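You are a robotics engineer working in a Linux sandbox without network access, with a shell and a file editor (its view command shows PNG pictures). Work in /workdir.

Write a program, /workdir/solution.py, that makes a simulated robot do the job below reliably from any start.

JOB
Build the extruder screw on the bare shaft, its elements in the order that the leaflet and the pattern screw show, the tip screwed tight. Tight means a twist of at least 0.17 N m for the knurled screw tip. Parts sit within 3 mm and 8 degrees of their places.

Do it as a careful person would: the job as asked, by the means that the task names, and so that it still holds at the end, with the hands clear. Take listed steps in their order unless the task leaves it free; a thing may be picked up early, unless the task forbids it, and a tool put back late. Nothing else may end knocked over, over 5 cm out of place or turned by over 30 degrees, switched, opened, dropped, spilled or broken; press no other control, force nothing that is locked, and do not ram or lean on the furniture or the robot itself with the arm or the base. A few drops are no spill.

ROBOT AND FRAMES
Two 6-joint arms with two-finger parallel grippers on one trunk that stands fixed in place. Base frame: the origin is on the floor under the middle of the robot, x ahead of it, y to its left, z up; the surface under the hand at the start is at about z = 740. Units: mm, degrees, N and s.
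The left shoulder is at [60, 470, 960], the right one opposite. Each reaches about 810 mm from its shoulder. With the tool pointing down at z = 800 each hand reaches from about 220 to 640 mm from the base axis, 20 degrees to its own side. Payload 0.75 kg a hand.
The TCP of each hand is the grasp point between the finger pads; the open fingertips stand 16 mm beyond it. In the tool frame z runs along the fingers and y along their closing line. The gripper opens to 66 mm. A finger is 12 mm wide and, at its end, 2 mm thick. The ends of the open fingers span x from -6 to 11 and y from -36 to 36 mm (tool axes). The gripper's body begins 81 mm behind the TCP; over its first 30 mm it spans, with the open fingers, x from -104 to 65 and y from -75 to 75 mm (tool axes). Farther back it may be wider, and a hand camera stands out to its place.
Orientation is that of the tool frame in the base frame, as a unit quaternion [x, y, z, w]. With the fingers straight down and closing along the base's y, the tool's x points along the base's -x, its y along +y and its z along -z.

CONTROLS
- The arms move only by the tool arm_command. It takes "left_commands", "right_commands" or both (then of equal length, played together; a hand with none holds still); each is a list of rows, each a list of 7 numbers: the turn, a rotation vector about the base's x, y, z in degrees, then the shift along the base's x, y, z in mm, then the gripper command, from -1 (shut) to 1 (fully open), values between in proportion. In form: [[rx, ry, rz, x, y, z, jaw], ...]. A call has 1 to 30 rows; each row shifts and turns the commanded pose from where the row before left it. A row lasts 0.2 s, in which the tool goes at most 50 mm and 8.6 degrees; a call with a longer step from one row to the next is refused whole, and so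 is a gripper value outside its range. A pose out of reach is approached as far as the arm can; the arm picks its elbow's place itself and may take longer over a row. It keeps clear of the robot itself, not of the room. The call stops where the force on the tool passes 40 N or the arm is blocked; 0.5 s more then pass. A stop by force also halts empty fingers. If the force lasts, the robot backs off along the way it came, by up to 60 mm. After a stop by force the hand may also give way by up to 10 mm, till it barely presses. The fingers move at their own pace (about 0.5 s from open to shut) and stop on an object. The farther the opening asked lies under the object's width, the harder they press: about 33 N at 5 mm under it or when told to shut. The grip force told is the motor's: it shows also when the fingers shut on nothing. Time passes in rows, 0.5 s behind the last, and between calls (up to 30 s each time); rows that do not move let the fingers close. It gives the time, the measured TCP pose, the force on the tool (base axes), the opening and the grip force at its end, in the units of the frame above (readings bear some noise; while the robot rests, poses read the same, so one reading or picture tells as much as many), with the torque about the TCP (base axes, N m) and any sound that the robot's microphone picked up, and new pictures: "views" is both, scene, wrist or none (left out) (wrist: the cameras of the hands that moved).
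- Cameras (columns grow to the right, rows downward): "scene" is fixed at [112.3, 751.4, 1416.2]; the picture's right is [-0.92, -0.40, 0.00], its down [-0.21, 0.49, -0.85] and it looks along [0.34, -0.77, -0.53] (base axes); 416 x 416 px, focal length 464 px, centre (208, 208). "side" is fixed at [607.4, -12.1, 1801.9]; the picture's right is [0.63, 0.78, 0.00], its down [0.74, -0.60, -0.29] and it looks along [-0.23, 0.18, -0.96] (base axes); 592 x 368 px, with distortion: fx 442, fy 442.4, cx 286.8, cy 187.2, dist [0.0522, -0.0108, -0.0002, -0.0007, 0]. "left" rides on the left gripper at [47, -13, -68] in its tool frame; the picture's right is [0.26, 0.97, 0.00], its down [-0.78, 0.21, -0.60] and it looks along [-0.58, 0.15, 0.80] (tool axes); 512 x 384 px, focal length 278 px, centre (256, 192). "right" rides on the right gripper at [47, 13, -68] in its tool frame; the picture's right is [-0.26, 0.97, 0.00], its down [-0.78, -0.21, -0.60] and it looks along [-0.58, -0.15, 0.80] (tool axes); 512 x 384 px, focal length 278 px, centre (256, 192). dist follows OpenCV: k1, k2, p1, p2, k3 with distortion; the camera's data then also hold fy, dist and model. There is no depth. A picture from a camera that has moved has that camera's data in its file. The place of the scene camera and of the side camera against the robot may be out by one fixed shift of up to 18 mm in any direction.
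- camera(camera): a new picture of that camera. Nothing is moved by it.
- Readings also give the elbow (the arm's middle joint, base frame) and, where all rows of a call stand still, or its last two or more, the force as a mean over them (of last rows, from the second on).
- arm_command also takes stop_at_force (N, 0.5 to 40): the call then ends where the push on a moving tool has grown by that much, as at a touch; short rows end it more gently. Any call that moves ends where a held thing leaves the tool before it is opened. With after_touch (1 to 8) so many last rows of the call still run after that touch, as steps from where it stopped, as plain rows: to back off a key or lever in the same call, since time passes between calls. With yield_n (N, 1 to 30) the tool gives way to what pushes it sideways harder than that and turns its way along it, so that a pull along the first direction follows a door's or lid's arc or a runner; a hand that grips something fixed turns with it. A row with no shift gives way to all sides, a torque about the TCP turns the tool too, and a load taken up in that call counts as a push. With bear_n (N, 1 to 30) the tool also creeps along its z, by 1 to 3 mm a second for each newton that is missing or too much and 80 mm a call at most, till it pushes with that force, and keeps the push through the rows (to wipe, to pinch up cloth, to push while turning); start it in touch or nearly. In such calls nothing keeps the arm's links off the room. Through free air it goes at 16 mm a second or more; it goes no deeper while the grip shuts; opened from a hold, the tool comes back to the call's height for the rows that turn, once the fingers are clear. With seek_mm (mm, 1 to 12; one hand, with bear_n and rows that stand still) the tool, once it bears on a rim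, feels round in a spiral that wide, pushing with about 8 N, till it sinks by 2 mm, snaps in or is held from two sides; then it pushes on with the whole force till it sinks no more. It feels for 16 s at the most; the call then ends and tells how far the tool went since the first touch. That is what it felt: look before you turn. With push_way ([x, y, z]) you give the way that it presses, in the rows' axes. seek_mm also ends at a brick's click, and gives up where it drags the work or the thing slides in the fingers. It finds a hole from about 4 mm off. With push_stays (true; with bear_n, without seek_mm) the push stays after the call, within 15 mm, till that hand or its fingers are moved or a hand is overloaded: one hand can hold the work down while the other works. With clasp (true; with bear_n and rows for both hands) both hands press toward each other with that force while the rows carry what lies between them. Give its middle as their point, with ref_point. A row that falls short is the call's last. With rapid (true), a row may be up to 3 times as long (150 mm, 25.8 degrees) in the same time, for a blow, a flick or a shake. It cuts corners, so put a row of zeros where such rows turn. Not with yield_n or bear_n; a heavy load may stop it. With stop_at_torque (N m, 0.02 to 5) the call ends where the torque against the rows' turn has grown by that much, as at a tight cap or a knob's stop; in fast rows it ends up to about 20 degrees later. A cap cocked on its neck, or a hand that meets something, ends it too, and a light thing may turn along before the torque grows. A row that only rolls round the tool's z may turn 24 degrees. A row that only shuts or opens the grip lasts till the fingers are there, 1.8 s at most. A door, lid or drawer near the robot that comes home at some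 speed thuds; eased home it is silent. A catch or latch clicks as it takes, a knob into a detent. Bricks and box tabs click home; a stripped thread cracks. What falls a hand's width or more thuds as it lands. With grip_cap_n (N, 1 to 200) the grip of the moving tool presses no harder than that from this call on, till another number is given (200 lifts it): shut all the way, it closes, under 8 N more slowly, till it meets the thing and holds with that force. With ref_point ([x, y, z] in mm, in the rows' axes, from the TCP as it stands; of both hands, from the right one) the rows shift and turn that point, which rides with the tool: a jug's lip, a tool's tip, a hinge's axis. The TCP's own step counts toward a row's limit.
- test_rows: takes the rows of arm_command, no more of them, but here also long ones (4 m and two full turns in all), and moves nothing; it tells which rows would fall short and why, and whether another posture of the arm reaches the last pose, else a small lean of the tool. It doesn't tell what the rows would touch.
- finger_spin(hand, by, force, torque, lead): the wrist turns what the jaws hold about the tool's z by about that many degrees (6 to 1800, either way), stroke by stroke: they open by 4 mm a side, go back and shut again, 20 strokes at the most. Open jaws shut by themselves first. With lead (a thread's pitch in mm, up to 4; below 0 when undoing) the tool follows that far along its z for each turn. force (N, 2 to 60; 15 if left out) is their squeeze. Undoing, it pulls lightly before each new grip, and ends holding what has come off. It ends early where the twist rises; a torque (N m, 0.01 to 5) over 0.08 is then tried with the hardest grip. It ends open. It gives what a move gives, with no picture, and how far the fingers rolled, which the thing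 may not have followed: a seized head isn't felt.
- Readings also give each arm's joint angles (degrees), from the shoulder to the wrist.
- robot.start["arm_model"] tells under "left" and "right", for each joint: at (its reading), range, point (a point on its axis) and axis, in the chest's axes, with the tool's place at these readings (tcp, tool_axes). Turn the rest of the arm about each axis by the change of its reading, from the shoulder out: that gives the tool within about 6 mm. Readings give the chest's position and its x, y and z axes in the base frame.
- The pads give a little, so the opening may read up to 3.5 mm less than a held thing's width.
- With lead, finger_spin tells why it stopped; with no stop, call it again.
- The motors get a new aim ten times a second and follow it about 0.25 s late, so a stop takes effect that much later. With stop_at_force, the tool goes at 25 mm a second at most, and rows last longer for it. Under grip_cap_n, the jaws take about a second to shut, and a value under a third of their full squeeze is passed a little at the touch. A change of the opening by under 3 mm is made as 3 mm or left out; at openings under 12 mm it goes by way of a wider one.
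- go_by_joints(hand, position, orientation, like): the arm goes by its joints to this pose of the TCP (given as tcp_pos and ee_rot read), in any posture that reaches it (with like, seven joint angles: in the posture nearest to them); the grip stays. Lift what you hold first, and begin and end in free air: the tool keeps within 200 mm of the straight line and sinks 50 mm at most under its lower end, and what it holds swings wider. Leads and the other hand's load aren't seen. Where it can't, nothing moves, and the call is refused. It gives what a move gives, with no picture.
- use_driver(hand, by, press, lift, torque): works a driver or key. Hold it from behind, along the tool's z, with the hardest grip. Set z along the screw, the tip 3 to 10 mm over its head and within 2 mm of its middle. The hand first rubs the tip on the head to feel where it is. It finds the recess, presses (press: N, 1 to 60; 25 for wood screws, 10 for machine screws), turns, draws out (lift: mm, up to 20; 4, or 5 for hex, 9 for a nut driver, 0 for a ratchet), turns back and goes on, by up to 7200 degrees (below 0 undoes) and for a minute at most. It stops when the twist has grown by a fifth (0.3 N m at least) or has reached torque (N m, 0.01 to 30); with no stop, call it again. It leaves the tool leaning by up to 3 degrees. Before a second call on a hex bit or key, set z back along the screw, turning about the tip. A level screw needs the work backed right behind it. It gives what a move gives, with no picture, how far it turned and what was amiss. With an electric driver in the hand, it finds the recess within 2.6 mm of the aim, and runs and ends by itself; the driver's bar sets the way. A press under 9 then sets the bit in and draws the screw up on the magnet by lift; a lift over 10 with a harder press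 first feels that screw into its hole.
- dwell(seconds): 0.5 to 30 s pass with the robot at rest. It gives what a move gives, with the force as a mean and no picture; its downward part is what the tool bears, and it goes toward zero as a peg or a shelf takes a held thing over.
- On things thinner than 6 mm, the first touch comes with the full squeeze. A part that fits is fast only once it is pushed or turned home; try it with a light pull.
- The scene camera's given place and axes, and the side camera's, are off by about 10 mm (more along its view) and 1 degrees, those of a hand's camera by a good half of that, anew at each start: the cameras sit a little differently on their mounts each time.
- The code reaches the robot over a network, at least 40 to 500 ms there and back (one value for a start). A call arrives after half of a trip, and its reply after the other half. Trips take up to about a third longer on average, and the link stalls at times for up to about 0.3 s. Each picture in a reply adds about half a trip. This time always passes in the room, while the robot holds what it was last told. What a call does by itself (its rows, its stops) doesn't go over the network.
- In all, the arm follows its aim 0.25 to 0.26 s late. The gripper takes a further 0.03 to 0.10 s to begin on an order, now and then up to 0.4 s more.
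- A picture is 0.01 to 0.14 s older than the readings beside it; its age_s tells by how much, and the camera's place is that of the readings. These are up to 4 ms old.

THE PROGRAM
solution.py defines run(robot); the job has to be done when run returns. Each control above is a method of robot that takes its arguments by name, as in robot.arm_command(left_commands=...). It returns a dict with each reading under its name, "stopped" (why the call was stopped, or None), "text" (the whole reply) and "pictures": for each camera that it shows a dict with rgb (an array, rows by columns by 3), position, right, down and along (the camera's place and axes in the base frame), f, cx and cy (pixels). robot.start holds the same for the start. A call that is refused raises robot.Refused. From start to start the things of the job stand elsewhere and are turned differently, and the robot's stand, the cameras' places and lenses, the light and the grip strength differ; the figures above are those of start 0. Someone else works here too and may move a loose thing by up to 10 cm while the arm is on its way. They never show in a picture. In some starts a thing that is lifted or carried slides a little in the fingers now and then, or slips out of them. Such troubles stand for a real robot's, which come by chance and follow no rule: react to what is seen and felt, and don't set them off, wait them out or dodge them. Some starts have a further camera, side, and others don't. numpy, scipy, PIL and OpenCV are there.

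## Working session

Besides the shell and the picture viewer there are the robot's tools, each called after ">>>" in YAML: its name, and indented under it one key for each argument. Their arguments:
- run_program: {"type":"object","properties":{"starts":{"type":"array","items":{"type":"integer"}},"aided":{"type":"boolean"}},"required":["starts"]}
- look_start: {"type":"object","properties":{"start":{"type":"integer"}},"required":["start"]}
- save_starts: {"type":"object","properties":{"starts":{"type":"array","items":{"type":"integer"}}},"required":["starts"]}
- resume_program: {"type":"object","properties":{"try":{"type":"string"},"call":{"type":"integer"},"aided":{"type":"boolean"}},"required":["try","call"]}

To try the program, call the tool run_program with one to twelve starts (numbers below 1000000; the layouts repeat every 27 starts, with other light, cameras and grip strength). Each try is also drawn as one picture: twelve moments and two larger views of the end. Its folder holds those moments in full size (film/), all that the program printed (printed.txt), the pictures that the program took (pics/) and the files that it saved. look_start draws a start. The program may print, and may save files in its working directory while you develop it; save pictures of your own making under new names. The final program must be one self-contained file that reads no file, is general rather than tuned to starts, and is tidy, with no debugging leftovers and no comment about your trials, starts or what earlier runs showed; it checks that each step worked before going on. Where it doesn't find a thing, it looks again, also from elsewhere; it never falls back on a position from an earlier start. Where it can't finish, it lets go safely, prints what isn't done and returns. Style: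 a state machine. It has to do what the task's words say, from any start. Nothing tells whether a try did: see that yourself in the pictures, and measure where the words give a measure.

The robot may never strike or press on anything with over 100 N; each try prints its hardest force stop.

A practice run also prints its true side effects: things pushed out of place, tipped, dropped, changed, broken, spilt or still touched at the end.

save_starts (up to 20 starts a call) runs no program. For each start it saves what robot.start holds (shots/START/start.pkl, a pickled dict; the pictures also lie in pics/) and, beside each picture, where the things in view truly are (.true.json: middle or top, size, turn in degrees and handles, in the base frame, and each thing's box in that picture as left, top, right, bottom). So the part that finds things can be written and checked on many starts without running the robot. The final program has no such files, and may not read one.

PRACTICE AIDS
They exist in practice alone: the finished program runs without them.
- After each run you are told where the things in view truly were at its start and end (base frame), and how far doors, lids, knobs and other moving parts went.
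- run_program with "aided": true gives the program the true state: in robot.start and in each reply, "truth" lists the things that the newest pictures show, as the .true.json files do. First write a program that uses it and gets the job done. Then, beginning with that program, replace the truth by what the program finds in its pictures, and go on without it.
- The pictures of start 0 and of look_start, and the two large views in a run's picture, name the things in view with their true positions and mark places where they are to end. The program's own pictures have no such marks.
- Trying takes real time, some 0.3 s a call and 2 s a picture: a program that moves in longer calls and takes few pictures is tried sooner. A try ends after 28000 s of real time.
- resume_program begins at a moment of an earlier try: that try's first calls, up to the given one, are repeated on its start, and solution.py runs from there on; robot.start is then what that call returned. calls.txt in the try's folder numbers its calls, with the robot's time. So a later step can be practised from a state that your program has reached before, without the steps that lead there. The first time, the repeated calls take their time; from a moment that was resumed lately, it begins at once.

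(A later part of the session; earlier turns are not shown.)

```bash
cd /workdir && cat src/z_job.py src/dev.py dev.py
```

```text
# ---------------------------------------------------------------- the job

class Job:
    """The state machine: each state is a method that does one step, checks it and returns the next state."""

    def __init__(self, robot):
        self.robot = robot
        self.bench = Bench(robot)
        self.order = ORDER + ("tip",)
        self.planner = self.move = self.grip = None
        self.searches = self.troubles = 0

    def run(self, state):
        while state is not None:
            note("STATE", state.__name__, checkpoint(self, state), round(time.process_time()))
            try:
                state = state()
            except (Trouble, self.robot.Refused) as trouble:
                note("TROUBLE", trouble)
                return

    @property
    def wanted(self):
        return self.order[len(self.bench.stack)]

    def missing(self):
        kinds = list(self.order[len(self.bench.stack):])
        for part in self.bench.parts:
            if part.kind in kinds:
                kinds.remove(part.kind)
        return kinds

    def survey(self):
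        bench = self.bench
        for arm in bench.arms:
            arm.synchronise()
        bench.find_station()
        note("station", bench.shaft.place, yaw_of(bench.shaft.axes), bench.pattern.place, bench.leaflet.place, yaw_of(bench.leaflet.axes))
        bench.cover(bench.shaft.place, SEARCH_RADIUS, 2, len(self.order))
        bench.spots = bench.unknown_spots(0.3)
        return self.gather

    def gather(self):
        """Inspect the spots on the bench until all parts that are still needed are known."""
        bench = self.bench
        while bench.spots and self.missing():
            here = (bench.busy or bench.arms[0]).tcp
            bench.spots.sort(key=lambda place: -norm(place - here))
            bench.inspect(bench.spots[-1])
            bench.spots.pop()
        return self.search if self.missing() else self.plan

    def search(self):
        """Picture the bench afresh for parts that are missing."""
        bench = self.bench
        self.searches += 1
        if self.searches > 4:
            raise Trouble("can't find: " + ", ".join(self.missing()))
        bench.maps = []
        bench.cover(bench.shaft.place, SEARCH_RADIUS, 2, len(self.missing()))
        bench.spots = bench.unknown_spots(0.2)
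        return self.gather

    def plan(self):
        self.searches = 0
        self.planner = Planner(self.bench)
        self.move = move = self.planner.next_move([part for part in self.bench.parts if part.kind == self.wanted])
        note("move", move.arm.name, move.part.kind, move.part.place, move.lean, move.azimuth, round(move.cost, 1), move.place)
        return self.pick

    def pick(self):
        """Close in on the part by two pictures, grip it, lift it and measure it in the fingers."""
        bench, arm, part = self.bench, self.move.arm, self.move.part
        arm.set_jaws(OPEN_GAP)
        tool, tcp = self.move.grasp(part.axes, part.place)
        hover = tcp - 55 * way_in(tool)
        bench.travel(arm, arm.linkage.joints(tool, hover))
        for count, short in ((1, 55), (2, 16)):
            arm.settle(tool, tcp - short * way_in(tool), 2.5, 2)
            if not bench.sight_part(bench.picture(arm), part):
                arm.glide(tool, hover)
                bench.parts.remove(part)
                bench.spots = [part.place]
                return self.gather
            axes, place = bench.atlas.seen_lately(part, count)
            tool, tcp = self.move.grasp(axes, place)
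        arm.settle(tool, tcp, 1.0, 3, step=6)
        note("at grasp", arm.tcp - tcp, place - part.place)
        arm.set_jaws(0)
        bench.parts.remove(part)
        self.grip = Grip(arm, part.kind, axes, place)
        arm.glide(tool, tcp + 40 * UP, step=8, learn=False)
        if not self.grip.holds:
            raise Trouble(f"the {part.kind} is not in the fingers")
        self.grip.measure(bench.picture(arm))
        return self.thread if self.move.place is None else self.set_down

    def set_down(self):
        bench, grip, arm = self.bench, self.grip, self.grip.arm
        tool, place = self.move.attitude, self.move.place

        def resting():
            return np.r_[(place - tool @ grip.place)[:2], TABLE - 0.5 + grip.depth(tool)]

        bench.travel(arm, arm.linkage.joints(tool, resting() + 40 * UP))
        grip.measure(bench.picture(arm))
        if not grip.holds:
            raise Trouble(f"the {grip.kind} has left the fingers")
        arm.settle(tool, resting() + 6 * UP, 1.5, 2, step=10)
        arm.glide(tool, resting(), step=2, learn=False)
        self.let_go(55)
        bench.spots = [np.r_[place[:2], TABLE + 10]]
        return self.gather

    def let_go(self, back):
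        arm = self.grip.arm
        arm.set_jaws(OPEN_GAP)
        arm.load = self.grip = None
        tool, tcp = arm.pose
        arm.glide(tool, tcp - back * way_in(tool), step=12)

    def upright(self, shaft_axes):
        """The held part's attitude for going on the shaft, near to the planned one."""
        axes = straightened(self.move.attitude @ self.grip.axes, UP)
        if self.grip.kind == "tip":
            return axes
        return rz(wrap(heading(shaft_axes[:, 1]) - yaw_of(axes), 180)) @ axes

    def sight_stud(self):
        """Picture the held part and the stud together, from two places."""
        bench, grip, arm = self.bench, self.grip, self.grip.arm
        tool = grip.tool_for(self.upright(bench.shaft.axes), bench.stud)[0]
        tcp = beside_stud(tool, bench.stud)
        bench.travel(arm, arm.linkage.joints(tool, tcp + 10 * UP))
        for aside in (-12, 12):
            arm.settle(tool, tcp + aside * tool[:, 1], 3, 2)
            view = bench.picture(arm)
            if not grip.holds:
                raise Trouble(f"the {grip.kind} has left the fingers")
            grip.measure(view)
            seen = bench.sight_fixtures(view)
            note("stud", seen)
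        bench.atlas.solve(1)
        axes, place = bench.atlas.seen_lately(bench.shaft, 2)
        note("shaft", bench.shaft.place, place - bench.shaft.place)
        return self.upright(axes), place + (STUD_TOP - bench.shaft.place[2]) * UP

    def lower(self, axes, foot):
        """Lower the held part's underside to a point and say whether it got there."""
        self.grip.arm.glide(*self.grip.tool_for(axes, foot), step=3, learn=False)
        note("lower", foot, self.grip.foot - foot, self.grip.arm.reply[self.grip.arm.name + "_wrist_force"])
        return self.grip.foot[2] - foot[2]

    def over_stud(self, axes, stud):
        """Get the bore over the stud: where it lands on the stud's top, rub it round in a widening spiral."""
        grip, arm = self.grip, self.grip.arm
        arm.settle(*grip.tool_for(axes, stud + 5 * UP), 0.7, 4, step=10)
        note("hover", grip.foot - stud)
        self.lower(axes, stud - 7 * UP)
        sunk = max(stud[2] - 1.8, grip.foot[2] - 2.2)
        for start in range(0, 1800, 180):
            if grip.foot[2] < sunk:
                return True
            angles = start + np.arange(0, 181, 30)
            feet = stud - 7 * UP + rz(angles)[..., 0] * (0.8 + angles[:, None] / 450)
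            path = arm.linkage.joints(*grip.tool_for(axes, feet))
            arm.follow(path[1:], path[0], learn=False)
            note("spiral", start, grip.foot - stud, arm.reply[arm.name + "_wrist_force"])
        return grip.foot[2] < sunk

    def start_thread(self, axes):
        """Turn the tip into its thread and try it with a light pull."""
        grip, foot, axes = self.grip, self.grip.foot, rz(-12) @ axes
        self.lower(axes, foot - 3 * UP)
        foot = grip.foot
        self.lower(axes, foot + 8 * UP)
        if grip.foot[2] > foot[2] + 3:
            raise Trouble("the tip's thread doesn't take")

    def onto_flats(self, axes, aim):
        """Slide the element down the shaft; where it is held up, ease it and turn it a little."""
        end = max(LET_GO_LEVEL, self.bench.stack_top + 1)
        spins = [7, -7, 14, -14, 0]
        spin, level = 0, aim[2] - 7
        while level > end:
            level = max(level - 5, end)
            if self.lower(rz(spin) @ axes, np.r_[aim[:2], level]) > 3.5:
                if not spins:
                    raise Trouble(f"the {self.grip.kind} doesn't go on the shaft's flats")
                aim, spin = self.grip.foot, spins.pop(0)
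                level = aim[2] + 2
                self.lower(rz(spin) @ axes, np.r_[aim[:2], level])

    def thread(self):
        axes, stud = self.sight_stud()
        sunk = self.over_stud(axes, stud)
        if self.grip.kind == "tip":
            self.start_thread(axes)
        elif sunk:
            self.onto_flats(axes, np.r_[self.grip.foot[:2], stud[2]])
        else:
            raise Trouble(f"the {self.grip.kind} doesn't go over the stud")
        self.let_go(max(STUD_TOP + 12 - self.grip.foot[2], 40))
        return self.check

    def check(self):
        """See that the part has come to rest on the stack."""
        bench, kind, sights = self.bench, self.wanted, []
        place = np.r_[bench.stud[:2], bench.stack_top + HEIGHTS[kind] / 2 + 5.5 * (kind == "tip")]
        for _ in range(3):
            view = bench.look_at(place, (170, 220, 280), 55, unlike=sights, leans=(5, 20, 35, 50))
            sights.append(unit(place - view.eye))
            fit = Fit(view, SHAPES[kind], rz(90) @ bench.shaft.axes, place).search(2, level=False)
            fit.refine([0.5, 0.5, 3, 1, 1, 1])
            note("check", kind, round(fit.score, 2), fit.place - place)
            if fit.score > 0.25:
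                bench.stack.append(kind)
                return self.tighten if kind == "tip" else self.plan
        raise Trouble("not on the stack")

    def tighten(self):
        turner = Turner(self.bench, *self.planner.strokes())
        note("strokes", turner.arm.name, turner.lean, turner.azimuths)
        turner.approach()
        tight = 0
        for _ in range(60):
            tight += turner.stroke() > 0.15
            if tight == 4:
                break
        turner.leave()
        for _ in range(2):
            self.bench.look_at(self.bench.stud, (150, 200), 70, leans=(20, 35, 50, 60))


def run(robot):
    job = Job(robot)
    job.run(job.survey)


import pickle, time
np.set_printoptions(precision=2, suppress=True, linewidth=200)
_OUT = []
def note(*a):
    if not _OUT: _OUT.append(open("out.txt", "w"))
    _OUT[0].write(" ".join(str(x) for x in a) + "\n"); _OUT[0].flush()
class Recorder:
    def __init__(s, robot): s.r = robot; s.start = robot.start; s.Refused = robot.Refused; s.log = []; s.truth = robot.start.get('truth'); s.n = 0
    def __getattr__(s, name):
        f = getattr(s.r, name)
        def call(**k):
            s.n += 1
            r = f(**k); s.log.append((name, k, r))
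            if r.get('truth'): s.truth = r['truth']
            return r
        return call
    def save(s): pickle.dump((s.start, s.log), open('log.pkl', 'wb'))
import io, zlib, os
def checkpoint(job, state, folder='.'):
    class P(pickle.Pickler):
        def persistent_id(s, o):
            if o is job.robot: return 'robot'
            if isinstance(o, type) and o.__module__ == __name__: return 'class ' + o.__name__
            if o is job.bench.maps or o is job.bench.surveys: return 'list'
    b = io.BytesIO(); P(b).dump((job, state.__name__)); os.makedirs(folder + '/states', exist_ok=True)
    open(f'{folder}/states/{job.robot.n}.z', 'wb').write(zlib.compress(b.getvalue(), 1))
    return job.robot.n
def restore(path, robot):
    class U(pickle.Unpickler):
        def persistent_load(s, p): return robot if p == 'robot' else [] if p == 'list' else globals()[p[6:]]
        def find_class(s, m, n): return globals()[n] if n in globals() and not m.startswith(('numpy', 'builtins')) else super().find_class(m, n)
    job, name = U(io.BytesIO(zlib.decompress(open(path, 'rb').read()))).load()
    robot.n = int(os.path.basename(path)[:-2])
    return job, getattr(job, name)
def truly(robot, word):
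    return [(t['centre'], t.get('tilt'), t.get('yaw')) for t in robot.truth or [] if word in t['name']]
import pickle,glob,json,time,sys
def load(*names):
    g={}
    exec(compile(''.join(open(f).read() for f in sorted(glob.glob('/workdir/src/[a-z]_*.py'))),'all','exec'),g)
    return g
open('/workdir/tmp/all.py','w').write(''.join(open(f).read() for f in sorted(glob.glob('/workdir/src/[a-z]_*.py')))+open('/workdir/src/dev.py').read().replace('def note','def note_'))
sys.path.insert(0,'/workdir/tmp')
import builtins; builtins.note=print
from all import *
np.set_printoptions(precision=2,suppress=True,linewidth=200)
LAY=pickle.load(open('/workdir/layouts.pkl','rb'))
def draw(view,items,scale=2,box=None,norm_=True,gamma=1):
    im=view.rgb[...,::-1].astype(np.float32)
    x0,y0,x1,y1=box if box is not None else (0,0,view.width,view.height)
    M=np.array([[scale,0,(0.5-x0)*scale-.5],[0,scale,(0.5-y0)*scale-.5]],np.float32)
    im=cv2.warpAffine(im,M,(int(round((x1-x0)*scale)),int(round((y1-y0)*scale))),flags=cv2.INTER_CUBIC)
    if norm_:
        lo,hi=np.percentile(im,0.5),np.percentile(im,99.5); im=np.clip((im-lo)/(hi-lo+1e-6),0,1)**gamma*255
    im=np.clip(im,0,255).astype(np.uint8)
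    cols=[(0,0,255),(0,255,0),(255,0,255),(255,255,0),(0,255,255),(255,128,0),(255,255,255)]
    for uv,T in items:
        for q,t in zip(np.reshape(uv,(-1,2)),T if np.ndim(T) else [T]*10**5):
            if abs(q).max()<5000: cv2.circle(im,(int(((q[0]-x0+.5)*scale-.5)*8),int(((q[1]-y0+.5)*scale-.5)*8)),8,cols[int(t)%7],-1,cv2.LINE_AA,3)
    return np.ascontiguousarray(im[::-1,::-1])
def label(im,t,y=12):
    cv2.putText(im,str(t),(2,y),0,0.42,(0,0,0),3,cv2.LINE_AA); cv2.putText(im,str(t),(2,y),0,0.42,(255,255,255),1,cv2.LINE_AA); return im
def sheet(ims,cols,out='/workdir/tmp/m.png'):
    h=max(i.shape[0] for i in ims); w=max(i.shape[1] for i in ims); rows=-(-len(ims)//cols)
    S=np.zeros((rows*h,cols*w,3),np.uint8)
    for k,i in enumerate(ims): S[k//cols*h:k//cols*h+i.shape[0],k%cols*w:k%cols*w+i.shape[1]]=i
    cv2.imwrite(out,S)
class Fake:
    def __init__(s,start): s.start=start
def shots(run):
    """(arm, picture, truth) for each wrist picture of a logged run, with the arm's readings as they were"""
    st,log=pickle.load(open(f'/workdir/runs/{run}/log.pkl','rb')); arms={h:Arm(Fake(st),h) for h in ('left','right')}
    for n,k,r in log:
        if 'left_tcp_pos' in r:
            for a in arms.values(): a.take_readings(r)
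        if n=='camera' and k['camera'] in arms: yield arms[k['camera']],r['pictures'][k['camera']],r.get('truth')
def views(run):
    V=[View(p,a) for a,p,t in shots(run)]; arms=[]
    for h in ('left','right'):
        W=[v for v in V if v.arm.name==h]; a=W[0].arm; arms.append(a); O=[v for v in W if v.gap>60][:10]
        a.mount=find_mount(O)[0]
    for v in V: hide_fingers(v.locate())
    return arms,V
def calib(run,verbose=False):
    arms,V=views(run); at=Atlas(arms); plates=[]
    for rep in range(2):
        at.views=[]
        for v in V:
            v.locate()
            for c in blue_patches(v):
                f=fit_plate(v,c)
                if f.score>0.52 and f.seen>0.7:
                    t=[t for t in plates if norm(t.place-f.place)<110]
                    if not t: t=[Thing('plate',rz(heading(f.axes[:,0])),np.r_[f.place[:2],750])]; plates+=t
                    at.add(v,t[0],f)
        at.solve(3,30); at.solve(3)
    for v in V: v.locate()
    plates.sort(key=lambda t:t.place@t.axes[:,0])
    return arms,V,at,plates
KIND={'feed element':'feed','metering element':'metering','kneading block':'kneading','reverse element':'reverse','toothed mixer':'mixer','knurled screw tip':'tip'}
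class Replay:
    def __init__(s,run):
        s.start,s.log=pickle.load(open(f'/workdir/runs/{run}/log.pkl','rb')); s.n=0; s.truth=s.start.get('truth'); s.Refused=type('Refused',(Exception,),{})
    def __getattr__(s,name):
        if name.startswith('__'): raise AttributeError
        def call(**k):
            n,kk,r=s.log[s.n]; s.n+=1
            assert n==name,(n,name,s.n)
            if r.get('truth'): s.truth=r['truth']
            return r
        return call
RUNS=['022_start7','023_start30','023_start37','023_start48','023_start51']
def closeups(run):
    B,S,rec,T0=pickle.load(open(f'/workdir/tmp/cu_{run}.pkl','rb')); V=[]
    for h,read,gap,pic,truth in rec:
        a=B.arms[h=='right']; a.read=read; a.gap=gap; v=View(pic,a).locate(); hide_fingers(v); v.truth=[t for t in truth if t['name'] in KIND]; V.append(v)
    return B,S,V
def true_axes(t):
    if t['tilt']>45: return rz(t['yaw'])@ry(90)
    return rz(t['yaw'])
def aimed(v):
    tool=v.arm.linkage.pose(v.arm.true_of(v.read))[0]; s=tool@unit(np.array([-0.28,0.1*v.arm.side,0.96]))
    p=v.eye+s*(750-v.eye[2])/s[2]
    return min(v.truth,key=lambda t:norm(np.array(t['centre'])-p))
def crop(v,f,size=200,dots=True,mm=24):
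    c=v.project(f.place); r=mm*v.scale(f.place)
    return draw(v,[(f.outline()[1],0)] if dots else [],size/(2*r),(c[0]-r,c[1]-r,c[0]+r,c[1]+r))[:size-1,:size-1].copy()
def supervised(run):
    B,S,V=closeups(run); E=pickle.load(open('/workdir/tmp/superr.pkl','rb'))[run]
    for a,e in zip(B.arms,E): a.correct(e-a.errors)
    B.shaft.place[:2]=E[2]; B.shaft.axes=E[3]
    for v in V: v.locate()
    return B,S,V
STATIONS={0:(390,100),1:(390,190),2:(490,50),3:(390,50),4:(390,-50),5:(440,100),6:(490,0),7:(490,0),8:(390,-50),9:(390,-50),10:(417.7,-133.9,-45),11:(390,0),12:(340,0),13:(440,100),14:(465,-50),15:(440,0),16:(390,0),17:(390,-50),18:(490,50),19:(490,0),20:(390,100),21:(390,50),22:(390,-200),23:(440,170),24:(440,0),25:(490,0),26:(390,-100)}
def fake_bench(L,rng=None):
    st=pickle.load(open(f'/workdir/shots/{L}/start.pkl','rb')); B=Bench(Fake(st)); x,y,yaw=(*STATIONS[L],0)[:3]; R=rz(yaw)
    B.shaft=Thing('plate',R,[x,y,750]); B.pattern=Thing('plate',R,B.shaft.place+R@[180,-140,0]); B.leaflet=Thing('leaflet',R,B.shaft.place+R@[255,130,-10]); B.plates=[B.shaft,B.pattern]
    B.parts=[Thing(KIND[t['name']],true_axes(t),t['centre']) for t in LAY[L] if t['name'] in KIND]
    B.plain=((BENCH_GRID[...,0]>min(p.place[0] for p in B.parts)-20)&(norm(BENCH_GRID-B.shaft.place)<400)).astype(float)
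    return B
def lags(run,upto=None):
    """per arm_command call: arm, read joints before/after, commanded joints, way, rows"""
    st,log=pickle.load(open(f'/workdir/runs/{run}/log.pkl','rb')); arms={h:Arm(Fake(st),h) for h in ('left','right')}; out=[]; known=set(); way={h:np.zeros(6) for h in arms}
    for i,(n,k,r) in enumerate(log[:upto]):
        if n=='go_by_joints':
            a=arms[k['hand']]; a.command=(Rotation.from_quat(k['orientation']).as_matrix(),np.array(k['position'])); a.take_readings(r); known.add(a.name)
        if n=='arm_command':
            h='left' if 'left_commands' in k else 'right'; a=arms[h]; rows=np.array(k[h+'_commands']); q0=a.read.copy(); C=[a.nominal.joints(*a.command)]
            for row in rows:
                a.command=turn(row[:3])@a.command[0],a.command[1]+row[3:6]; C.append(a.nominal.joints(*a.command))
            a.take_readings(r)
            if r['stopped']: a.command=a.read_pose
            if h in known: out.append(dict(i=i+1,h=h,q0=q0,q=a.read.copy(),C=np.array(C),rows=rows,gap=a.gap,arm=a,r=r))
    return out
```

```bash
cd /workdir && cat src/k_bench.py
```

```text
# ---------------------------------------------------------------- what is known of the bench

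class Bench:
    """The two arms and everything they have found; takes the pictures and keeps that knowledge up to date."""

    def __init__(self, robot):
        self.robot = robot
        self.arms = [Arm(robot, "left"), Arm(robot, "right")]
        self.atlas = Atlas(self.arms)
        self.plates, self.shaft, self.pattern, self.leaflet = [], None, None, None
        self.parts, self.spots, self.stack = [], [], []
        self.surveys, self.maps = [], []
        self.plain = np.zeros(BENCH_GRID.shape[:2])
        self.busy = None

    @property
    def stack_top(self):
        return COLLAR_TOP + sum(HEIGHTS[kind] for kind in self.stack)

    @property
    def stud(self):
        return np.r_[self.shaft.place[:2], STUD_TOP]

    def room(self, without=None):
        """What the arms have to keep clear of; until the fixtures are known, that is all below their height."""
        if self.leaflet is None:
            return Room(blocks=[(np.array([UP, [-1, 0, 0]]), np.array([TABLE + 278, -230]))])
        balls = [(*part.place[:2], TABLE + 12, 17) for part in self.parts if part is not without]
        balls += [(*place[:2], TABLE + 12, 17) for place in self.spots]
        for plate in (self.shaft, self.pattern):
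            balls += [(*(plate.place + plate.axes @ [x, y, -12]), 20) for x in (-24, 0, 24) for y in (-28, 0, 28)]
        balls += column(self.pattern.place, TABLE + 20, TABLE + 244, 15)
        if without is not self.shaft:
            balls += column(self.shaft.place, TABLE + 20, self.stack_top - 6, 15)
            balls += column(self.shaft.place, min(self.stack_top, STUD_TOP - 4), STUD_TOP - 4, 8)
        normals = np.array([SHEET_FACE, UP, [0, 1, 0], [0, -1, 0]]) @ self.leaflet.axes.T
        return Room(balls, [(normals, normals @ self.leaflet.place + [10, 268, 220, 220])], self.shaft.place)

    def park(self, arm):
        """Put an arm up over its own side, out of the other's way."""
        goal = np.array([12.0 * arm.side, -24, 104, 0, 95, 0])
        if np.abs(arm.q - goal).max() > 9:
            arm.travel(self.room(), goal)

    def travel(self, arm, goal):
        if self.busy is not arm:
            self.park(self.arms[arm is self.arms[0]])
            self.busy = arm
        arm.travel(self.room(), goal)

    def picture(self, arm):
        arm.send([np.zeros(6)])
        view = View(self.robot.camera(camera=arm.name)["pictures"][arm.name], arm).locate()
        hide_fingers(view)
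        return view

    def viewpoints(self, arm, target, distances, leans=(-40, -25, -10, 5, 20)):
        """Postures that have the target in the clear part of the picture, and their lines of sight."""
        azimuth, lean, distance = (a.ravel() for a in np.meshgrid(np.arange(0, 360, 15), leans, distances))
        tool = hand_attitude(azimuth, lean)
        sight = tool @ unit(np.array([-0.28, 0.1 * arm.side, 0.96]))
        q = arm.linkage.joints(tool, target - distance[:, None] * sight - tool @ arm.lens[1])
        good = arm.linkage.slack(q) > 4
        room = self.room()
        good[good] = arm.leeway(room, q[good], 66) > 24
        others = room.balls[np.hypot(*(room.balls[:, :2] - target[:2]).T) > 48]
        offsets = others[:, :3] - target
        along = np.clip(-sight @ offsets.T, 0, distance[:, None])
        good &= (norm(offsets + along[..., None] * sight[:, None]) > others[:, 3] + 16).all(1)
        return q[good], sight[good]

    def look_at(self, target, distances, slant=30.0, arms=None, unlike=(), leans=(-40, -25, -10, 5, 20)):
        """Picture a place from a handy posture, at about this slant and from another side than before."""
        options = []
        for arm in arms or self.arms:
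            q, sight = self.viewpoints(arm, target, distances, leans)
            cost = np.abs((q - arm.q) / Arm.SPEED).max(1) + np.abs(np.arccos(-sight[:, 2]) / RAD - slant)
            cost += 12 * (arm is not self.busy) + norm(arm.camera(q)[1] - target) / 4
            for earlier in unlike:
                cost += 60 * np.exp(-(norm(sight - earlier) / 0.35) ** 2)
            options += [(c, arm, posture) for c, posture in zip(cost, q)]
        if not options:
            raise NoView("no arm can get a view of that place")
        _, arm, posture = min(options, key=lambda option: option[0])
        self.travel(arm, posture)
        return self.picture(arm)

    def mask(self, view):
        """Where a view could show the bench itself."""
        mask = view.open.copy()
        for plate in self.plates:
            hide_hull(mask, view, post_points(plate.place, TABLE + 10, TABLE + 256, 17))
            hide_hull(mask, view, np.vstack([PLATE_CORNERS, PLATE_CORNERS - 9 * UP]) * 1.12 @ plate.axes.T + plate.place)
        rim = np.vstack([np.linspace(a, b, 8) for a, b, _ in frame_edges(SHEET_CORNERS * [1, 1.06, 1.03] - [12, 0, 0])])
        hide_hull(mask, view, rim @ self.leaflet.axes.T + self.leaflet.place)
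        return mask

    def sight_fixtures(self, view):
        """Fit the plates and the shaft where they are expected, and say whether the shaft was seen."""
        for plate in self.plates:
            if norm(plate.place - view.eye) < 620 and view.shows(plate.place + PLATE_CORNERS).sum() >= 2:
                fit = Fit(view, PLATE, plate.axes, plate.place).search(6).refine([1, 1, 2, 3, 3, 4])
                if fit.score > 0.45 and fit.seen > 0.55:
                    self.atlas.add(view, plate, fit)
        if "tip" not in self.stack and norm(self.stud - view.eye) < 420 and view.shows(self.stud):
            fit = Fit(view, bare_shaft(self.stack_top), self.shaft.axes, self.stud).search(4, level=False)
            fit.refine([0.6, 0.6, 0.5, 2, 2, 2])
            if fit.score > 0.3 and fit.seen > 0.3:
                self.atlas.add(view, self.shaft, fit, STUD_TOP - self.shaft.place[2])
                return True
        return False

    def study_plates(self):
        """Calibrate from scratch on the plates in all survey pictures."""
        for arm in self.arms:
            own = [view for view in self.surveys if view.arm is arm]
            if own:
                arm.mount = find_mount(own)[0]
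        self.atlas.views, plates = [], []
        for view in self.surveys:
            hide_fingers(view.locate())
            for centre in blue_patches(view):
                fit = fit_plate(view, centre)
                if fit.score > 0.52 and fit.seen > 0.7:
                    near = [plate for plate in plates if norm(plate.place - fit.place) < 120]
                    if not near:
                        plates.append(Thing("plate", rz(heading(fit.axes[:, 0])), np.r_[fit.place[:2], TABLE + 10]))
                    self.atlas.add(view, (near or plates[::-1])[0], fit)
            view.maps = None
        self.atlas.solve(3, tolerance=30)
        self.atlas.solve(2)
        self.plates = sorted(plates, key=lambda plate: -self.atlas.sightings(plate))[:2]
        for view in self.surveys:
            view.locate()

    def calibrate(self, arm, count):
        """Picture the plates from postures as unlike each other as may be."""
        places = [plate.place for plate in self.plates]
        for index in range(count):
            targets = places[:1] if index % 2 == 0 else [places[-1], np.mean(places, axis=0)]
            q = np.vstack([self.viewpoints(arm, target, (350, 400, 460, 530))[0] for target in targets])
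            used = np.array([arm.read] + [view.read for view in self.surveys if view.arm is arm])
            if len(q):
                self.travel(arm, q[norm((q[:, None] - used) / [12, 15, 20, 20, 20, 70]).min(1).argmax()])
                self.surveys.append(self.picture(arm))

    def tell_plates_apart(self):
        """The pattern screw shows brass and copper above its plate; the bare shaft doesn't."""
        warmth = []
        for plate in self.plates:
            points = plate.place + np.arange(40, 220, 3.0)[:, None] * UP
            shares = []
            for view in self.surveys:
                colour = view.sample(view.rgb, view.project(points[view.shows(points)])) / bench_white(view)
                shares += list(colour[:, 0] > 1.6 * colour[:, 2] + 0.04)
            warmth.append(np.mean(shares or [0]))
        self.shaft, self.pattern = (self.plates[i] for i in np.argsort(warmth))
        return max(warmth) > 0.06 and min(warmth) < 0.5 * max(warmth)

    def find_leaflet(self, views):
        yaw = heading(self.shaft.axes[:, 0])
        fits = [fit_leaflet(view, centre, yaw) for view in views for centre in blue_patches(view)
                if min(norm(centre - plate.place) for plate in self.plates) > 50]
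        fits = [fit for fit in fits if fit.score > 0.45 and fit.seen > 0.25]
        if fits:
            best = max(fits, key=lambda fit: fit.score + 0.3 * fit.seen)
            self.leaflet = Thing("leaflet", rz(heading(best.axes[:, 0])), np.r_[best.place[:2], TABLE])
        return bool(fits)

    def find_station(self):
        """Find the two fixtures and the leaflet from above their height, and calibrate both arms on the way."""
        for x, y in ((430, 40), (560, -120), (400, -150), (560, 220), (330, 250), (330, -400), (560, -400)):
            for arm in self.arms if x == 430 else sorted(self.arms, key=lambda a: (-a.side * y))[:1]:
                self.surveys.append(self.look_at(np.array([x, y, TABLE]), (370, 420, 480, 560), 15, [arm]))
            if len(self.surveys) >= 4:
                self.study_plates()
                if len(self.plates) == 2:
                    break
        if not self.plates:
            raise Trouble("the fixtures are nowhere to be seen")
        for count in (6, 3, 3):
            for arm in sorted(self.arms, key=lambda a: a is not self.busy):
                if sum(who is arm for who, _, _ in self.atlas.views) < 7 or len(self.plates) < 2:
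                    self.calibrate(arm, count)
            self.study_plates()
        if len(self.plates) < 2 or not self.tell_plates_apart():
            raise Trouble("the bare shaft and the pattern screw can't be made out")
        self.atlas.views = []
        for view in self.surveys:
            self.sight_fixtures(view)
            view.maps = None
        self.atlas.solve()
        found = self.find_leaflet([view.locate() for view in self.surveys])
        for aside in (0, 150, -150, 300, -300):
            if not found:
                target = self.shaft.place + self.shaft.axes @ [240, aside, 30]
                self.surveys.append(self.look_at(target, (400, 480, 560, 640), 40, leans=(5, 20, 30)))
                found = self.find_leaflet(self.surveys[-1:])
        if not found:
            raise Trouble("the leaflet is nowhere to be seen")
        for view in self.surveys:
            self.chart(view)
        self.surveys = []

    def chart(self, view):
        valid, plain, spot = bench_maps(view, self.mask(view))
        self.maps.append((valid, spot))
        self.plain += valid * np.where(plain, 1, -1)

    def unknown_spots(self, least):
        """Places where the maps show a small thing that is no known part."""
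        known = [part.place for part in self.parts]
        return [place for place, promise in find_spots(self.maps)
                if promise > least and norm(place - self.shaft.place) < SEARCH_RADIUS
                and all(norm(place - other) > 24 for other in known)]

    def cover(self, centre, radius, times, wanted):
        """Picture the bench round a place until it is all seen so many times, or enough new spots are."""
        cells = BENCH_GRID[::12, ::12]
        missing = (norm(cells - centre) < radius) * times - sum(valid[::12, ::12] for valid, _ in self.maps)
        missing = np.maximum(missing, 0) * (cells[..., 0] > SLAB_FRONT + 15)
        missing[((cells - self.leaflet.place) @ self.leaflet.axes)[..., 0] > -15] = 0
        for plate in self.plates:
            missing[norm(cells - plate.place) < 65] = 0
        for _ in range(14):
            if missing.sum() < 6 or (self.maps and len(self.unknown_spots(0.36)) >= wanted):
                break
            crowd = cv2.GaussianBlur(missing.astype(np.float32), (0, 0), 3.5) * (missing > 0)
            target = cells[np.unravel_index(crowd.argmax(), crowd.shape)]
            missing[norm(cells - target) < 50] -= 1
            try:
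                view = self.look_at(target, (340, 420, 500), 12)
            except NoView:
                missing[norm(cells - target) < 90] = 0
                continue
            self.sight_fixtures(view)
            self.chart(view)
            missing = np.maximum(missing - self.maps[-1][0][::12, ::12], 0)

    def inspect(self, place):
        """Look closely at a place, from a second side if in doubt, and enter the part that is there."""
        sights, looks = [], []
        for _ in range(3):
            view = self.look_at(place, (150, 190, 240), 35, unlike=sights)
            sights.append(unit(place - view.eye))
            self.sight_fixtures(view)
            looks.append(identify(view, place))
            means = {case: np.mean([look[case][0] for look in looks if case in look]) for case in looks[-1]}
            second, best = sorted(means, key=means.get)[-2:]
            fit = looks[-1][best][1]
            note("inspect", place, best, round(means[best], 2), second, round(means[second], 2), fit.place)
            if means[best] < 0.28:
                return
            if means[best] > 0.45 - 0.04 * len(sights) and means[best] - means[second] > 0.1 - 0.03 * len(sights):
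                break
        else:
            return
        axes = rz(yaw_of(fit.axes))
        if lies(fit.axes):
            axes = axes @ ry(90) @ rz(heading((axes @ ry(90)).T @ fit.axes[:, 0]))
        part = Thing(best[0], axes, resting_place(best[0], axes, fit.place))
        self.parts = [other for other in self.parts if norm(other.place - part.place) > 20] + [part]
        if best == ("mixer", False):
            fit = self.find_bore(part, fit)
        self.atlas.add(fit.view, part, fit)
        self.atlas.solve(1)

    def find_bore(self, mixer, fit):
        """Look into the mixer's bore from above until it is plain which way it is long."""
        scores, sights = bore_scores(fit.view, fit.axes, fit.place), []
        for _ in range(3):
            view = self.look_at(mixer.place, (120, 150, 190), 5, unlike=sights, leans=(-35, -25, -15, 0))
            sights.append(unit(mixer.place - view.eye))
            again = fit_part(view, "mixer", [mixer.axes], mixer.place, 8)
            if again.score > 0.35:
                fit = again
                scores += bore_scores(view, fit.axes, fit.place)
            note("bore", scores)
            if np.diff(np.sort(scores))[-1] > 0.15:
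                break
        mixer.axes = mixer.axes @ rz(45 * scores.argmax())
        return Fit(fit.view, fit.shape, fit.axes @ rz(45 * scores.argmax()), fit.place).refine([0.5, 0.5, 2, 1, 1, 1])

    def sight_part(self, view, part):
        """Fit a part where it is expected, and say whether it is still there."""
        fit = fit_part(view, part.kind, [part.axes], part.place, 5)
        note("sight", part.kind, round(fit.score, 2), round(fit.seen, 2), fit.place - part.place, turn_of(fit.axes @ part.axes.T))
        if fit.score < 0.33 or norm((fit.place - part.place)[:2]) > 6:
            return False
        self.atlas.add(view, part, fit)
        self.atlas.solve(1)
        return True

    def free_places(self, part):
        """Plain places of the bench for setting a part down: near it, and where both arms reach well."""
        cells = BENCH_GRID[::5, ::5][disc_mean(self.plain > 0, 28)[::5, ::5] > 0.97]
        room = self.room(part)
        apart = norm(cells[:, None, :2] - room.balls[:, :2]) - room.balls[:, 3]
        cells = cells[(apart.min(1) > 38) & (room.to_blocks(cells) > 60)]
        places = [part.place]
        from_shoulders = np.max([norm(cells - arm.linkage.shoulder) for arm in self.arms], axis=0)
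        for cost, count in ((norm(cells - part.place), 5), (from_shoulders, 15)):
            for cell in cells[np.argsort(cost)]:
                if len(places) < count and norm(cell - places).min() > 40:
                    places.append(cell)
        return places
```

```bash
cd /workdir && cat src/d_view.py src/e_fingers.py src/f_shapes.py
```

```text
# ---------------------------------------------------------------- pictures

class View:
    """One picture with its edge maps and the camera pose that is believed for it."""

    WAYS = 12

    def __init__(self, picture, arm=None):
        self.arm = arm
        self.read, self.gap = (arm.read.copy(), arm.gap) if arm else (None, None)
        self.picture, self.rgb = picture, picture["rgb"]
        self.height, self.width = self.rgb.shape[:2]
        self.focal = picture["f"]
        self.centre = np.array([picture["cx"], picture["cy"]]) - 0.5
        self.axes, self.eye = np.eye(3), np.zeros(3)
        self.shade = cv2.GaussianBlur(np.log(self.rgb.astype(np.float32) + 18), (0, 0), 0.7)
        self.slope_x = cv2.Scharr(self.shade, -1, 1, 0) / 32
        self.slope_y = cv2.Scharr(self.shade, -1, 0, 1) / 32
        self.open = np.zeros((self.height, self.width), np.float32)
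        self.open[2:-2, 2:-2] = 1
        self.maps = None

    def locate(self):
        """Take the camera's pose from the arm's present calibration."""
        self.axes, self.eye = self.arm.camera(self.arm.true_of(self.read))
        return self

    def project(self, points):
        local = (points - self.eye) @ self.axes
        return local[..., :2] / np.maximum(local[..., 2:], 1.0) * self.focal + self.centre

    def ray(self, pixels):
        flat = (np.asarray(pixels, float) - self.centre) / self.focal
        return np.concatenate([flat, np.ones_like(flat[..., :1])], -1) @ self.axes.T

    def on_level(self, pixels, z):
        ray = self.ray(pixels)
        return self.eye + ray * (z - self.eye[2]) / np.minimum(ray[..., 2:], -1e-3)

    def scale(self, point):
        """Pixels per millimetre at a point."""
        return self.focal / np.maximum((point - self.eye) @ self.axes[:, 2], 1.0)

    @staticmethod
    def sample(image, pixels):
        if not pixels.size:
            return np.zeros(pixels.shape[:-1] + image.shape[2:])
        grid = np.clip(pixels, -9, 9999).astype(np.float32).reshape(-1, 1, 2)
        parts = [cv2.remap(image, grid[i:i + 30000], None, cv2.INTER_LINEAR) for i in range(0, len(grid), 30000)]
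        return np.concatenate(parts).reshape(pixels.shape[:-1] + image.shape[2:])

    def shows(self, points):
        return self.sample(self.open, self.project(points)) > 0.99

    def edge_maps(self):
        """For each direction, how much more of an edge each pixel is than its surroundings."""
        if self.maps is None:
            total = (self.slope_x ** 2 + self.slope_y ** 2).mean(-1) + 1e-9
            self.maps = []
            for angle in np.arange(self.WAYS, dtype=np.float32) * np.float32(np.pi / self.WAYS):
                power = ((self.slope_x * np.cos(angle) + self.slope_y * np.sin(angle)) ** 2).mean(-1)
                edge = np.sqrt(power) / (np.sqrt(power) + 0.025) * (power / total) ** 2
                self.maps.append((edge - cv2.blur(edge, (9, 9))) * self.open)
        return self.maps

    def search(self, pixels, normals, reach):
        """The best shift of an outline within a reach in pixels, and its score."""
        maps = self.edge_maps()
        ways = np.rint(heading(normals) / 180 * self.WAYS).astype(int) % self.WAYS
        score = np.zeros((2 * reach + 1, 2 * reach + 1), np.float32)
        for (u, v), way in zip((np.rint(pixels).astype(int) - reach).tolist(), ways.tolist()):
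            u0, v0 = max(u, 0), max(v, 0)
            u1, v1 = min(u + 2 * reach + 1, self.width), min(v + 2 * reach + 1, self.height)
            if u1 > u0 and v1 > v0:
                score[v0 - v:v1 - v, u0 - u:u1 - u] += maps[way][v0:v1, u0:u1]
        v, u = np.unravel_index(score.argmax(), score.shape)
        return np.array([u, v], float) - reach, score[v, u] / max(len(pixels), 1)

    def match(self, pixels, normals, reach):
        """For each outline point: the offset to the best edge along its normal, and that edge's weight."""
        steps = np.arange(-reach - 0.5, reach + 0.51, 0.5)
        grid = pixels[:, None] + normals[:, None] * steps[:, None]
        slope_x, slope_y = self.sample(self.slope_x, grid), self.sample(self.slope_y, grid)
        nx, ny = normals[:, None, :1], normals[:, None, 1:]
        across = np.sqrt(((slope_x * nx + slope_y * ny) ** 2).mean(-1))
        along = ((slope_x * ny - slope_y * nx) ** 2).mean(-1)[:, 1:-1]
        mid = across[:, 1:-1]
        peak = (mid >= across[:, :-2]) & (mid > across[:, 2:]) & (self.sample(self.open, grid)[:, 1:-1] > 0.99)
        weight = mid / (mid + 0.025) * (mid ** 2 / (mid ** 2 + along + 1e-9)) ** 3 * peak
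        best = (weight * np.exp(-(steps[1:-1] / reach) ** 2)).argmax(1)
        row = np.arange(len(best))
        low, top, high = across[row, best], across[row, best + 1], across[row, best + 2]
        offset = steps[best + 1] + 0.25 * np.clip((low - high) / np.minimum(low - 2 * top + high, -1e-9), -2, 2)
        return offset, weight[row, best]

    def motion(self, points, normals, pivot):
        """Pixels that outline points move along their normals per degree about a pivot and per millimetre."""
        local = (points - self.eye) @ self.axes
        depth = np.maximum(local[:, 2:], 1.0)
        shift = np.c_[normals, -(normals * local[:, :2]).sum(1, keepdims=True) / depth] * self.focal / depth @ self.axes.T
        return np.c_[np.cross(points - pivot, shift) * RAD, shift]

    def line_outline(self, starts, ends, spacing):
        """Points along straight edges, and their normals in the picture."""
        points, normals = [], []
        for start, end in zip(starts, ends):
            count = int(norm(end - start) / spacing) + 2
            points.append(start + (end - start) * np.linspace(0.1, 0.9, count)[:, None])
            normals.append(np.tile(unit((np.cross(end - start, start - self.eye) @ self.axes)[:2]), (count, 1)))
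        return np.vstack(points), np.vstack(normals)


# ---------------------------------------------------------------- the fingers in the picture

# Corners of a finger's outline as the hand camera sees it: tool frame, with y counted from the pad.
FINGER_EDGES = np.array([[(8.22, 2.03, 15.6), (16.2, 19.03, -23.49)],
                         [(6.02, 0.06, 16.08), (-0.38, -0.04, 15.85)],
                         [(-2.09, 0.1, 14.41), (-17.52, 4.4, -28.46)]])
FINGER_OUTLINE = np.array([(-24.5, 6.3, -47.8), (-1.6, -0.1, 15.9), (7.9, 0, 16.3), (8.0, 1.6, 16.4),
                           (18.5, 23.8, -34.4), (23, 90, -34.4)])


def finger_edges(gap):
    return np.concatenate([(FINGER_EDGES + [0, gap / 2, 0]) * [1, side, 1] for side in (1, -1)])


def find_mount(views):
    """Where the camera sits in the tool frame, from the fingers' outline against changing backgrounds."""
    view = View(dict(views[0].picture, rgb=np.percentile([v.rgb for v in views], 85, axis=0).astype(np.uint8)))
    grey = cv2.GaussianBlur(view.rgb.mean(2).astype(np.float32), (0, 0), 0.6)
    limit = (np.percentile(grey, 15) + np.percentile(grey, 70)) / 2
    _, regions = cv2.connectedComponents((grey > limit).astype(np.uint8))
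    outside = (regions == np.bincount(regions[regions > 0]).argmax()).astype(np.uint8)
    distance = cv2.distanceTransform(outside, cv2.DIST_L2, 5) - cv2.distanceTransform(1 - outside, cv2.DIST_L2, 5)
    distance = cv2.GaussianBlur(distance, (0, 0), 1.0)
    view.slope_x, view.slope_y = (cv2.Scharr(grey, -1, *way)[..., None] / 32 / limit for way in ((1, 0), (0, 1)))
    edges = finger_edges(np.mean([v.gap for v in views]))
    axes, eye = nominal_mount(views[0].arm.side)
    change, spread = np.zeros(6), np.array([0.6] * 3 + [6.0] * 3)
    for step in range(16):
        view.axes, view.eye = turn(change[:3]) @ axes, eye + change[3:]
        points, normals = view.line_outline(edges[:, 0], edges[:, 1], 0.8)
        pixels = view.project(points)
        if step < 10:
            ahead, behind = view.sample(distance, pixels + normals), view.sample(distance, pixels - normals)
            offset, weight = -(ahead + behind) / 2 * np.sign(ahead - behind), view.sample(view.open, pixels)
            weight = weight / (1 + (offset * step / 30) ** 2)
        else:
            offset, weight = view.match(pixels, normals, 2)
            weight = weight / (1 + (offset / 0.6) ** 2)
        motion = -view.motion(points, normals, view.eye)
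        change += np.linalg.solve(motion.T * weight @ motion + np.diag(spread ** -2.0),
                                  motion.T @ (weight * offset) - change / spread ** 2)
    return (view.axes, view.eye), (weight > 0.4).mean()


def hide_fingers(view):
    """Mark what the fingers cover in a view."""
    axes, eye = view.arm.mount
    cover = np.zeros((view.height, view.width), np.uint8)
    for side in (1, -1):
        local = ((FINGER_OUTLINE + [0, view.gap / 2, 0]) * [1, side, 1] - eye) @ axes
        pixels = local[:, :2] / local[:, 2:] * view.focal + view.centre
        pixels = np.vstack([pixels, [(pixels[-1, 0], 3000), (pixels[0, 0], 3000)]])
        cv2.fillPoly(cover, [np.rint(pixels).astype(np.int32)], 1)
    cover = cv2.dilate(cover, np.ones((5, 5), np.uint8))
    view.open[2:-2, 2:-2] = 1 - cover[2:-2, 2:-2]
    view.maps = None


# ---------------------------------------------------------------- shapes, and fitting them to edges

class Wire:
    """Straight edges; each is seen only from the side that its normal points to."""

    def __init__(self, edges, spacing):
        points, tangents, faces = [], [], []
        for start, end, face in np.array(edges, float):
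            count = int(norm(end - start) / spacing) + 1
            points.append(start + (end - start) * (np.arange(count)[:, None] + 0.5) / count)
            tangents.append(np.tile(unit(end - start), (count, 1)))
            faces.append(np.tile(face, (count, 1)))
        self.points, self.tangents, self.faces = np.vstack(points), np.vstack(tangents), np.vstack(faces)

    def edges(self, eye):
        rays = unit(self.points - eye)
        seen = (self.faces * rays).sum(1) < -0.12
        return self.points[seen], unit(np.cross(self.tangents, rays))[seen]


def frame_edges(corners, face=UP):
    return [(a, b, face) for a, b in zip(corners, np.roll(corners, -1, 0))]


class Solid:
    """A stack of slices (bottom, top, radius by angle and height, rims) along z, with a bore or none."""

    def __init__(self, slices, bore=None, around=72, rise=1.5):
        self.bottom, self.top = slices[0][0], slices[-1][1]
        degrees, levels = np.arange(360) * RAD, np.arange(self.bottom + 0.125, self.top, 0.25)
        self.radii = np.zeros((len(levels), 360))
        self.hole = bore(degrees, 0) - 0.6 if bore else np.full(360, -1.0)
        self.skins, rims = [], []
        angles = np.arange(around)[None] * 360 / around * RAD
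        for bottom, top, radius, ends in slices:
            within = (levels >= bottom) & (levels < top)
            self.radii[within] = radius(degrees[None], levels[within, None])
            count = int(np.clip((top - bottom) / rise, 2, 40))
            z = bottom + (np.arange(count)[:, None] + 0.5) * (top - bottom) / count
            round_way = self.ring(radius, angles + 0.01, z) - self.ring(radius, angles - 0.01, z)
            up_way = self.ring(radius, angles, z + 0.02) - self.ring(radius, angles, z - 0.02)
            self.skins.append((self.ring(radius, angles, z), unit(np.cross(round_way, up_way))))
            rims += [self.rim(radius, z) for z, drawn in zip((bottom, top), ends) if drawn]
        if bore:
            rims += [self.rim(bore, z) for z in (self.bottom, self.top)]
        self.rims, self.tangents = (np.vstack(part) for part in zip(*rims))

    @staticmethod
    def ring(radius, angle, z):
        r = radius(angle, z) + 0 * (angle + z)
        return np.stack([r * np.cos(angle), r * np.sin(angle), z + 0 * r], -1)

    def rim(self, radius, z):
        fine = self.ring(radius, np.arange(721) * 0.5 * RAD, z)
        run = np.r_[0, np.cumsum(norm(np.diff(fine, axis=0)))]
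        count = int(np.clip(run[-1] / 0.9, 12, 80))
        at = np.searchsorted(run, (np.arange(count) + 0.5) * run[-1] / count).clip(1, len(fine) - 2)
        return fine[at], unit(fine[at + 1] - fine[at - 1])

    def contains(self, points):
        level = np.floor((points[..., 2] - self.bottom) * 4).astype(int)
        angle = np.rint(heading(points)).astype(int) % 360
        r = np.hypot(points[..., 0], points[..., 1])
        outer = self.radii[level.clip(0, len(self.radii) - 1), angle]
        return (level >= 0) & (level < len(self.radii)) & (r < outer - 0.25) & (r > self.hole[angle] + 0.25)

    def edges(self, eye):
        """Rims and silhouettes seen from a point, with their normals across the line of sight."""
        points, normals = [self.rims], [unit(np.cross(self.tangents, self.rims - eye))]
        for skin, faces in self.skins:
            facing = (faces * unit(skin - eye)).sum(-1)
            for axis in (0, 1):
                other = np.roll(facing, -1, axis)
                turns = facing * other < 0
                turns[-1] &= axis == 1
                share = (facing[turns] / (facing[turns] - other[turns]))[:, None]
                points.append(skin[turns] * (1 - share) + np.roll(skin, -1, axis)[turns] * share)
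                normals.append(unit(faces[turns] * (1 - share) + np.roll(faces, -1, axis)[turns] * share))
        points, normals = np.vstack(points), np.vstack(normals)
        sight = points[:, None] + unit(eye - points)[:, None] * np.geomspace(0.6, 36, 22)[:, None]
        seen = ~self.contains(sight).any(1)
        return points[seen], normals[seen]


def lobes(angle, outer=12.95, root=8.1):
    """The two-lobed, self-wiping cross-section of the screw."""
    flank = 2 * np.arccos((outer + root) / (2 * outer))
    along = np.clip(np.pi / 4 + flank / 2 - np.abs(wrap(angle, np.pi)), 0, flank)
    return np.sqrt((outer + root) ** 2 - (outer * np.sin(along)) ** 2) - outer * np.cos(along)


def flatted(radius, half_width):
    return lambda angle, z: np.minimum(radius, half_width / np.maximum(np.abs(np.sin(angle)), 1e-6))


def profile(*points):
    """A round slice through points (height, radius)."""
    return lambda angle, z: np.interp(z, *zip(*points))


def flighted(height, hand):
    return Solid([(-height / 2, height / 2, lambda angle, z: lobes(angle - hand * np.pi * (z / height + 0.5)), (1, 1))],
                 BORE, rise=height / 14)


def teeth(angle, z):
    return np.interp(np.abs(wrap(angle / RAD, 45)), [6.5, 13], [12.7, 8.8])


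BORE = flatted(6.5, 5.2)
HEIGHTS = {"feed": 24, "metering": 16, "kneading": 20, "reverse": 12, "mixer": 14, "tip": 29}
SHAPES = {
    "feed": flighted(24, 1),
    "metering": flighted(16, 1),
    "reverse": flighted(12, -1),
    "kneading": Solid([(4 * i - 10, 4 * i - 6, lambda angle, z, i=i: lobes(angle - i * np.pi / 4, 12.7, 8.0), (1, 1))
                       for i in range(5)], BORE),
    "mixer": Solid([(-7, -2, teeth, (1, 1)), (-2, 2, profile((0, 8.8)), (0, 0)), (2, 7, teeth, (1, 1))],
                   BORE, around=144, rise=2.5),
    "tip": Solid([(-14.5, -14.4, profile((0, 2.9)), (1, 0)), (-14.5, -1.1, profile((-14.5, 11.7), (-13.9, 12.3)), (1, 1)),
                  (-1.1, 14.4, profile((-1.1, 12.3), (4.5, 10.4), (10.5, 6.6), (14.4, 1.5)), (0, 0))], rise=1.0),
}
PLATE_CORNERS = np.array([(-35, -40, 0), (35, -40, 0), (35, 40, 0), (-35, 40, 0)], float)
PLATE = Wire(frame_edges(PLATE_CORNERS)
             + [(a - 10 * UP, b - 10 * UP, unit(a + b)) for a, b, _ in frame_edges(PLATE_CORNERS)]
             + frame_edges(PLATE_CORNERS * [0.2, 0.65, 1] - [26, 0, 0]), 2.5)
SHEET_LEAN = 62


def on_sheet(*points):
    """Points of the leaflet, given as (to the right, upward along the sheet) from the middle of its foot."""
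    return np.array([(up * np.cos(SHEET_LEAN * RAD), -right, up * np.sin(SHEET_LEAN * RAD)) for right, up in points])


SHEET_FACE = ry(-SHEET_LEAN)[:, 2]
SHEET_CORNERS = on_sheet((-210, 0), (210, 0), (210, 299), (-210, 299))
SHEET_PANEL = on_sheet((113, 9), (193, 9), (193, 80), (113, 80))
SHEET = Wire(frame_edges(SHEET_CORNERS, SHEET_FACE) + 3 * frame_edges(SHEET_PANEL, SHEET_FACE)
             + [(*on_sheet((right, 6), (right, 271)), SHEET_FACE) for right in (-101, 0, 101)]
             + [(*on_sheet((-202, up), (202, up)), SHEET_FACE) for up in (96, 185)], 7)


def bare_shaft(stack_top):
    """The part of the shaft that stands out of the stack, about the top of its stud."""
    def section(angle, z):
        return np.minimum(flatted(5.45, 4.0)(angle + np.pi / 2, z), np.interp(z, [-16, -13], [5.45, 2.6]))

    low = stack_top + 2 - STUD_TOP
    slices = [(max(low, -13), -1, profile((0, 3.0)), (0, 1)), (-1, 0, profile((-1, 3.0), (0, 2.0)), (0, 1))]
    if low < -18:
        slices = [(max(low, -70), -16, section, (0, 1)), (-16, -13, section, (0, 0))] + slices
    return Solid(slices, rise=1.3)


class Fit:
    """A shape's pose in a view, with what the edges tell about it: rows @ (turn, shift) = values."""

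    def __init__(self, view, shape, axes, place):
        self.view, self.shape, self.axes, self.place = view, shape, axes, np.array(place, float)
        self.score, self.seen = 0.0, 0.0
        self.rows, self.values = np.zeros((6, 6)), np.zeros(6)

    def outline(self):
        """The shape's edge points that the view could show, their pixels and their normals."""
        view = self.view
        points, normals = self.shape.edges((view.eye - self.place) @ self.axes)
        points = points @ self.axes.T + self.place
        shown = view.shows(points)
        self.seen = shown.mean()
        points, normals = points[shown], normals[shown] @ self.axes.T @ view.axes
        return points, view.project(points), unit(normals[:, :2])

    def search(self, reach, level=True):
        """Shift the shape by up to so many millimetres, on its level or across the view."""
        view = self.view
        points, pixels, normals = self.outline()
        if len(points) >= 12:
            scale = view.scale(self.place)
            shift, self.score = view.search(pixels, normals, int(min(reach * scale, 45)) + 1)
            aim = view.project(self.place) + shift
            self.place = view.on_level(aim, self.place[2]) if level else view.eye + view.ray(aim) * view.focal / scale
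        return self

    def refine(self, spread, reaches=(3, 2.5, 2, 1.5, 1.5), frame=np.eye(3)):
        """Move the shape onto the edges; spread is how freely it may turn and shift in the frame's axes."""
        view, axes, place = self.view, self.axes, self.place
        basis = np.kron(np.eye(2), frame) * spread
        change = np.zeros(6)
        for reach in reaches:
            points, pixels, normals = self.outline()
            if len(points) < 12:
                self.score = 0.0
                return self
            offset, weight = view.match(pixels, normals, reach)
            self.score = (weight * np.exp(-(offset / 1.2) ** 2)).mean()
            weight = weight / (1 + (offset / (0.4 * reach)) ** 2) * min(1, 120 / len(points))
            motion = view.motion(points, normals, self.place)
            information, pull = motion.T * weight @ motion, motion.T @ (weight * offset)
            step = np.linalg.solve(basis.T @ information @ basis + np.eye(6), basis.T @ pull - change)
            change += step
            self.axes, self.place = turn((basis @ change)[:3]) @ axes, place + (basis @ change)[3:]
        self.rows = np.linalg.cholesky(information + 1e-7 * np.eye(6)).T
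        self.values = np.linalg.solve(self.rows.T, pull - information @ basis @ step)
        return self
```

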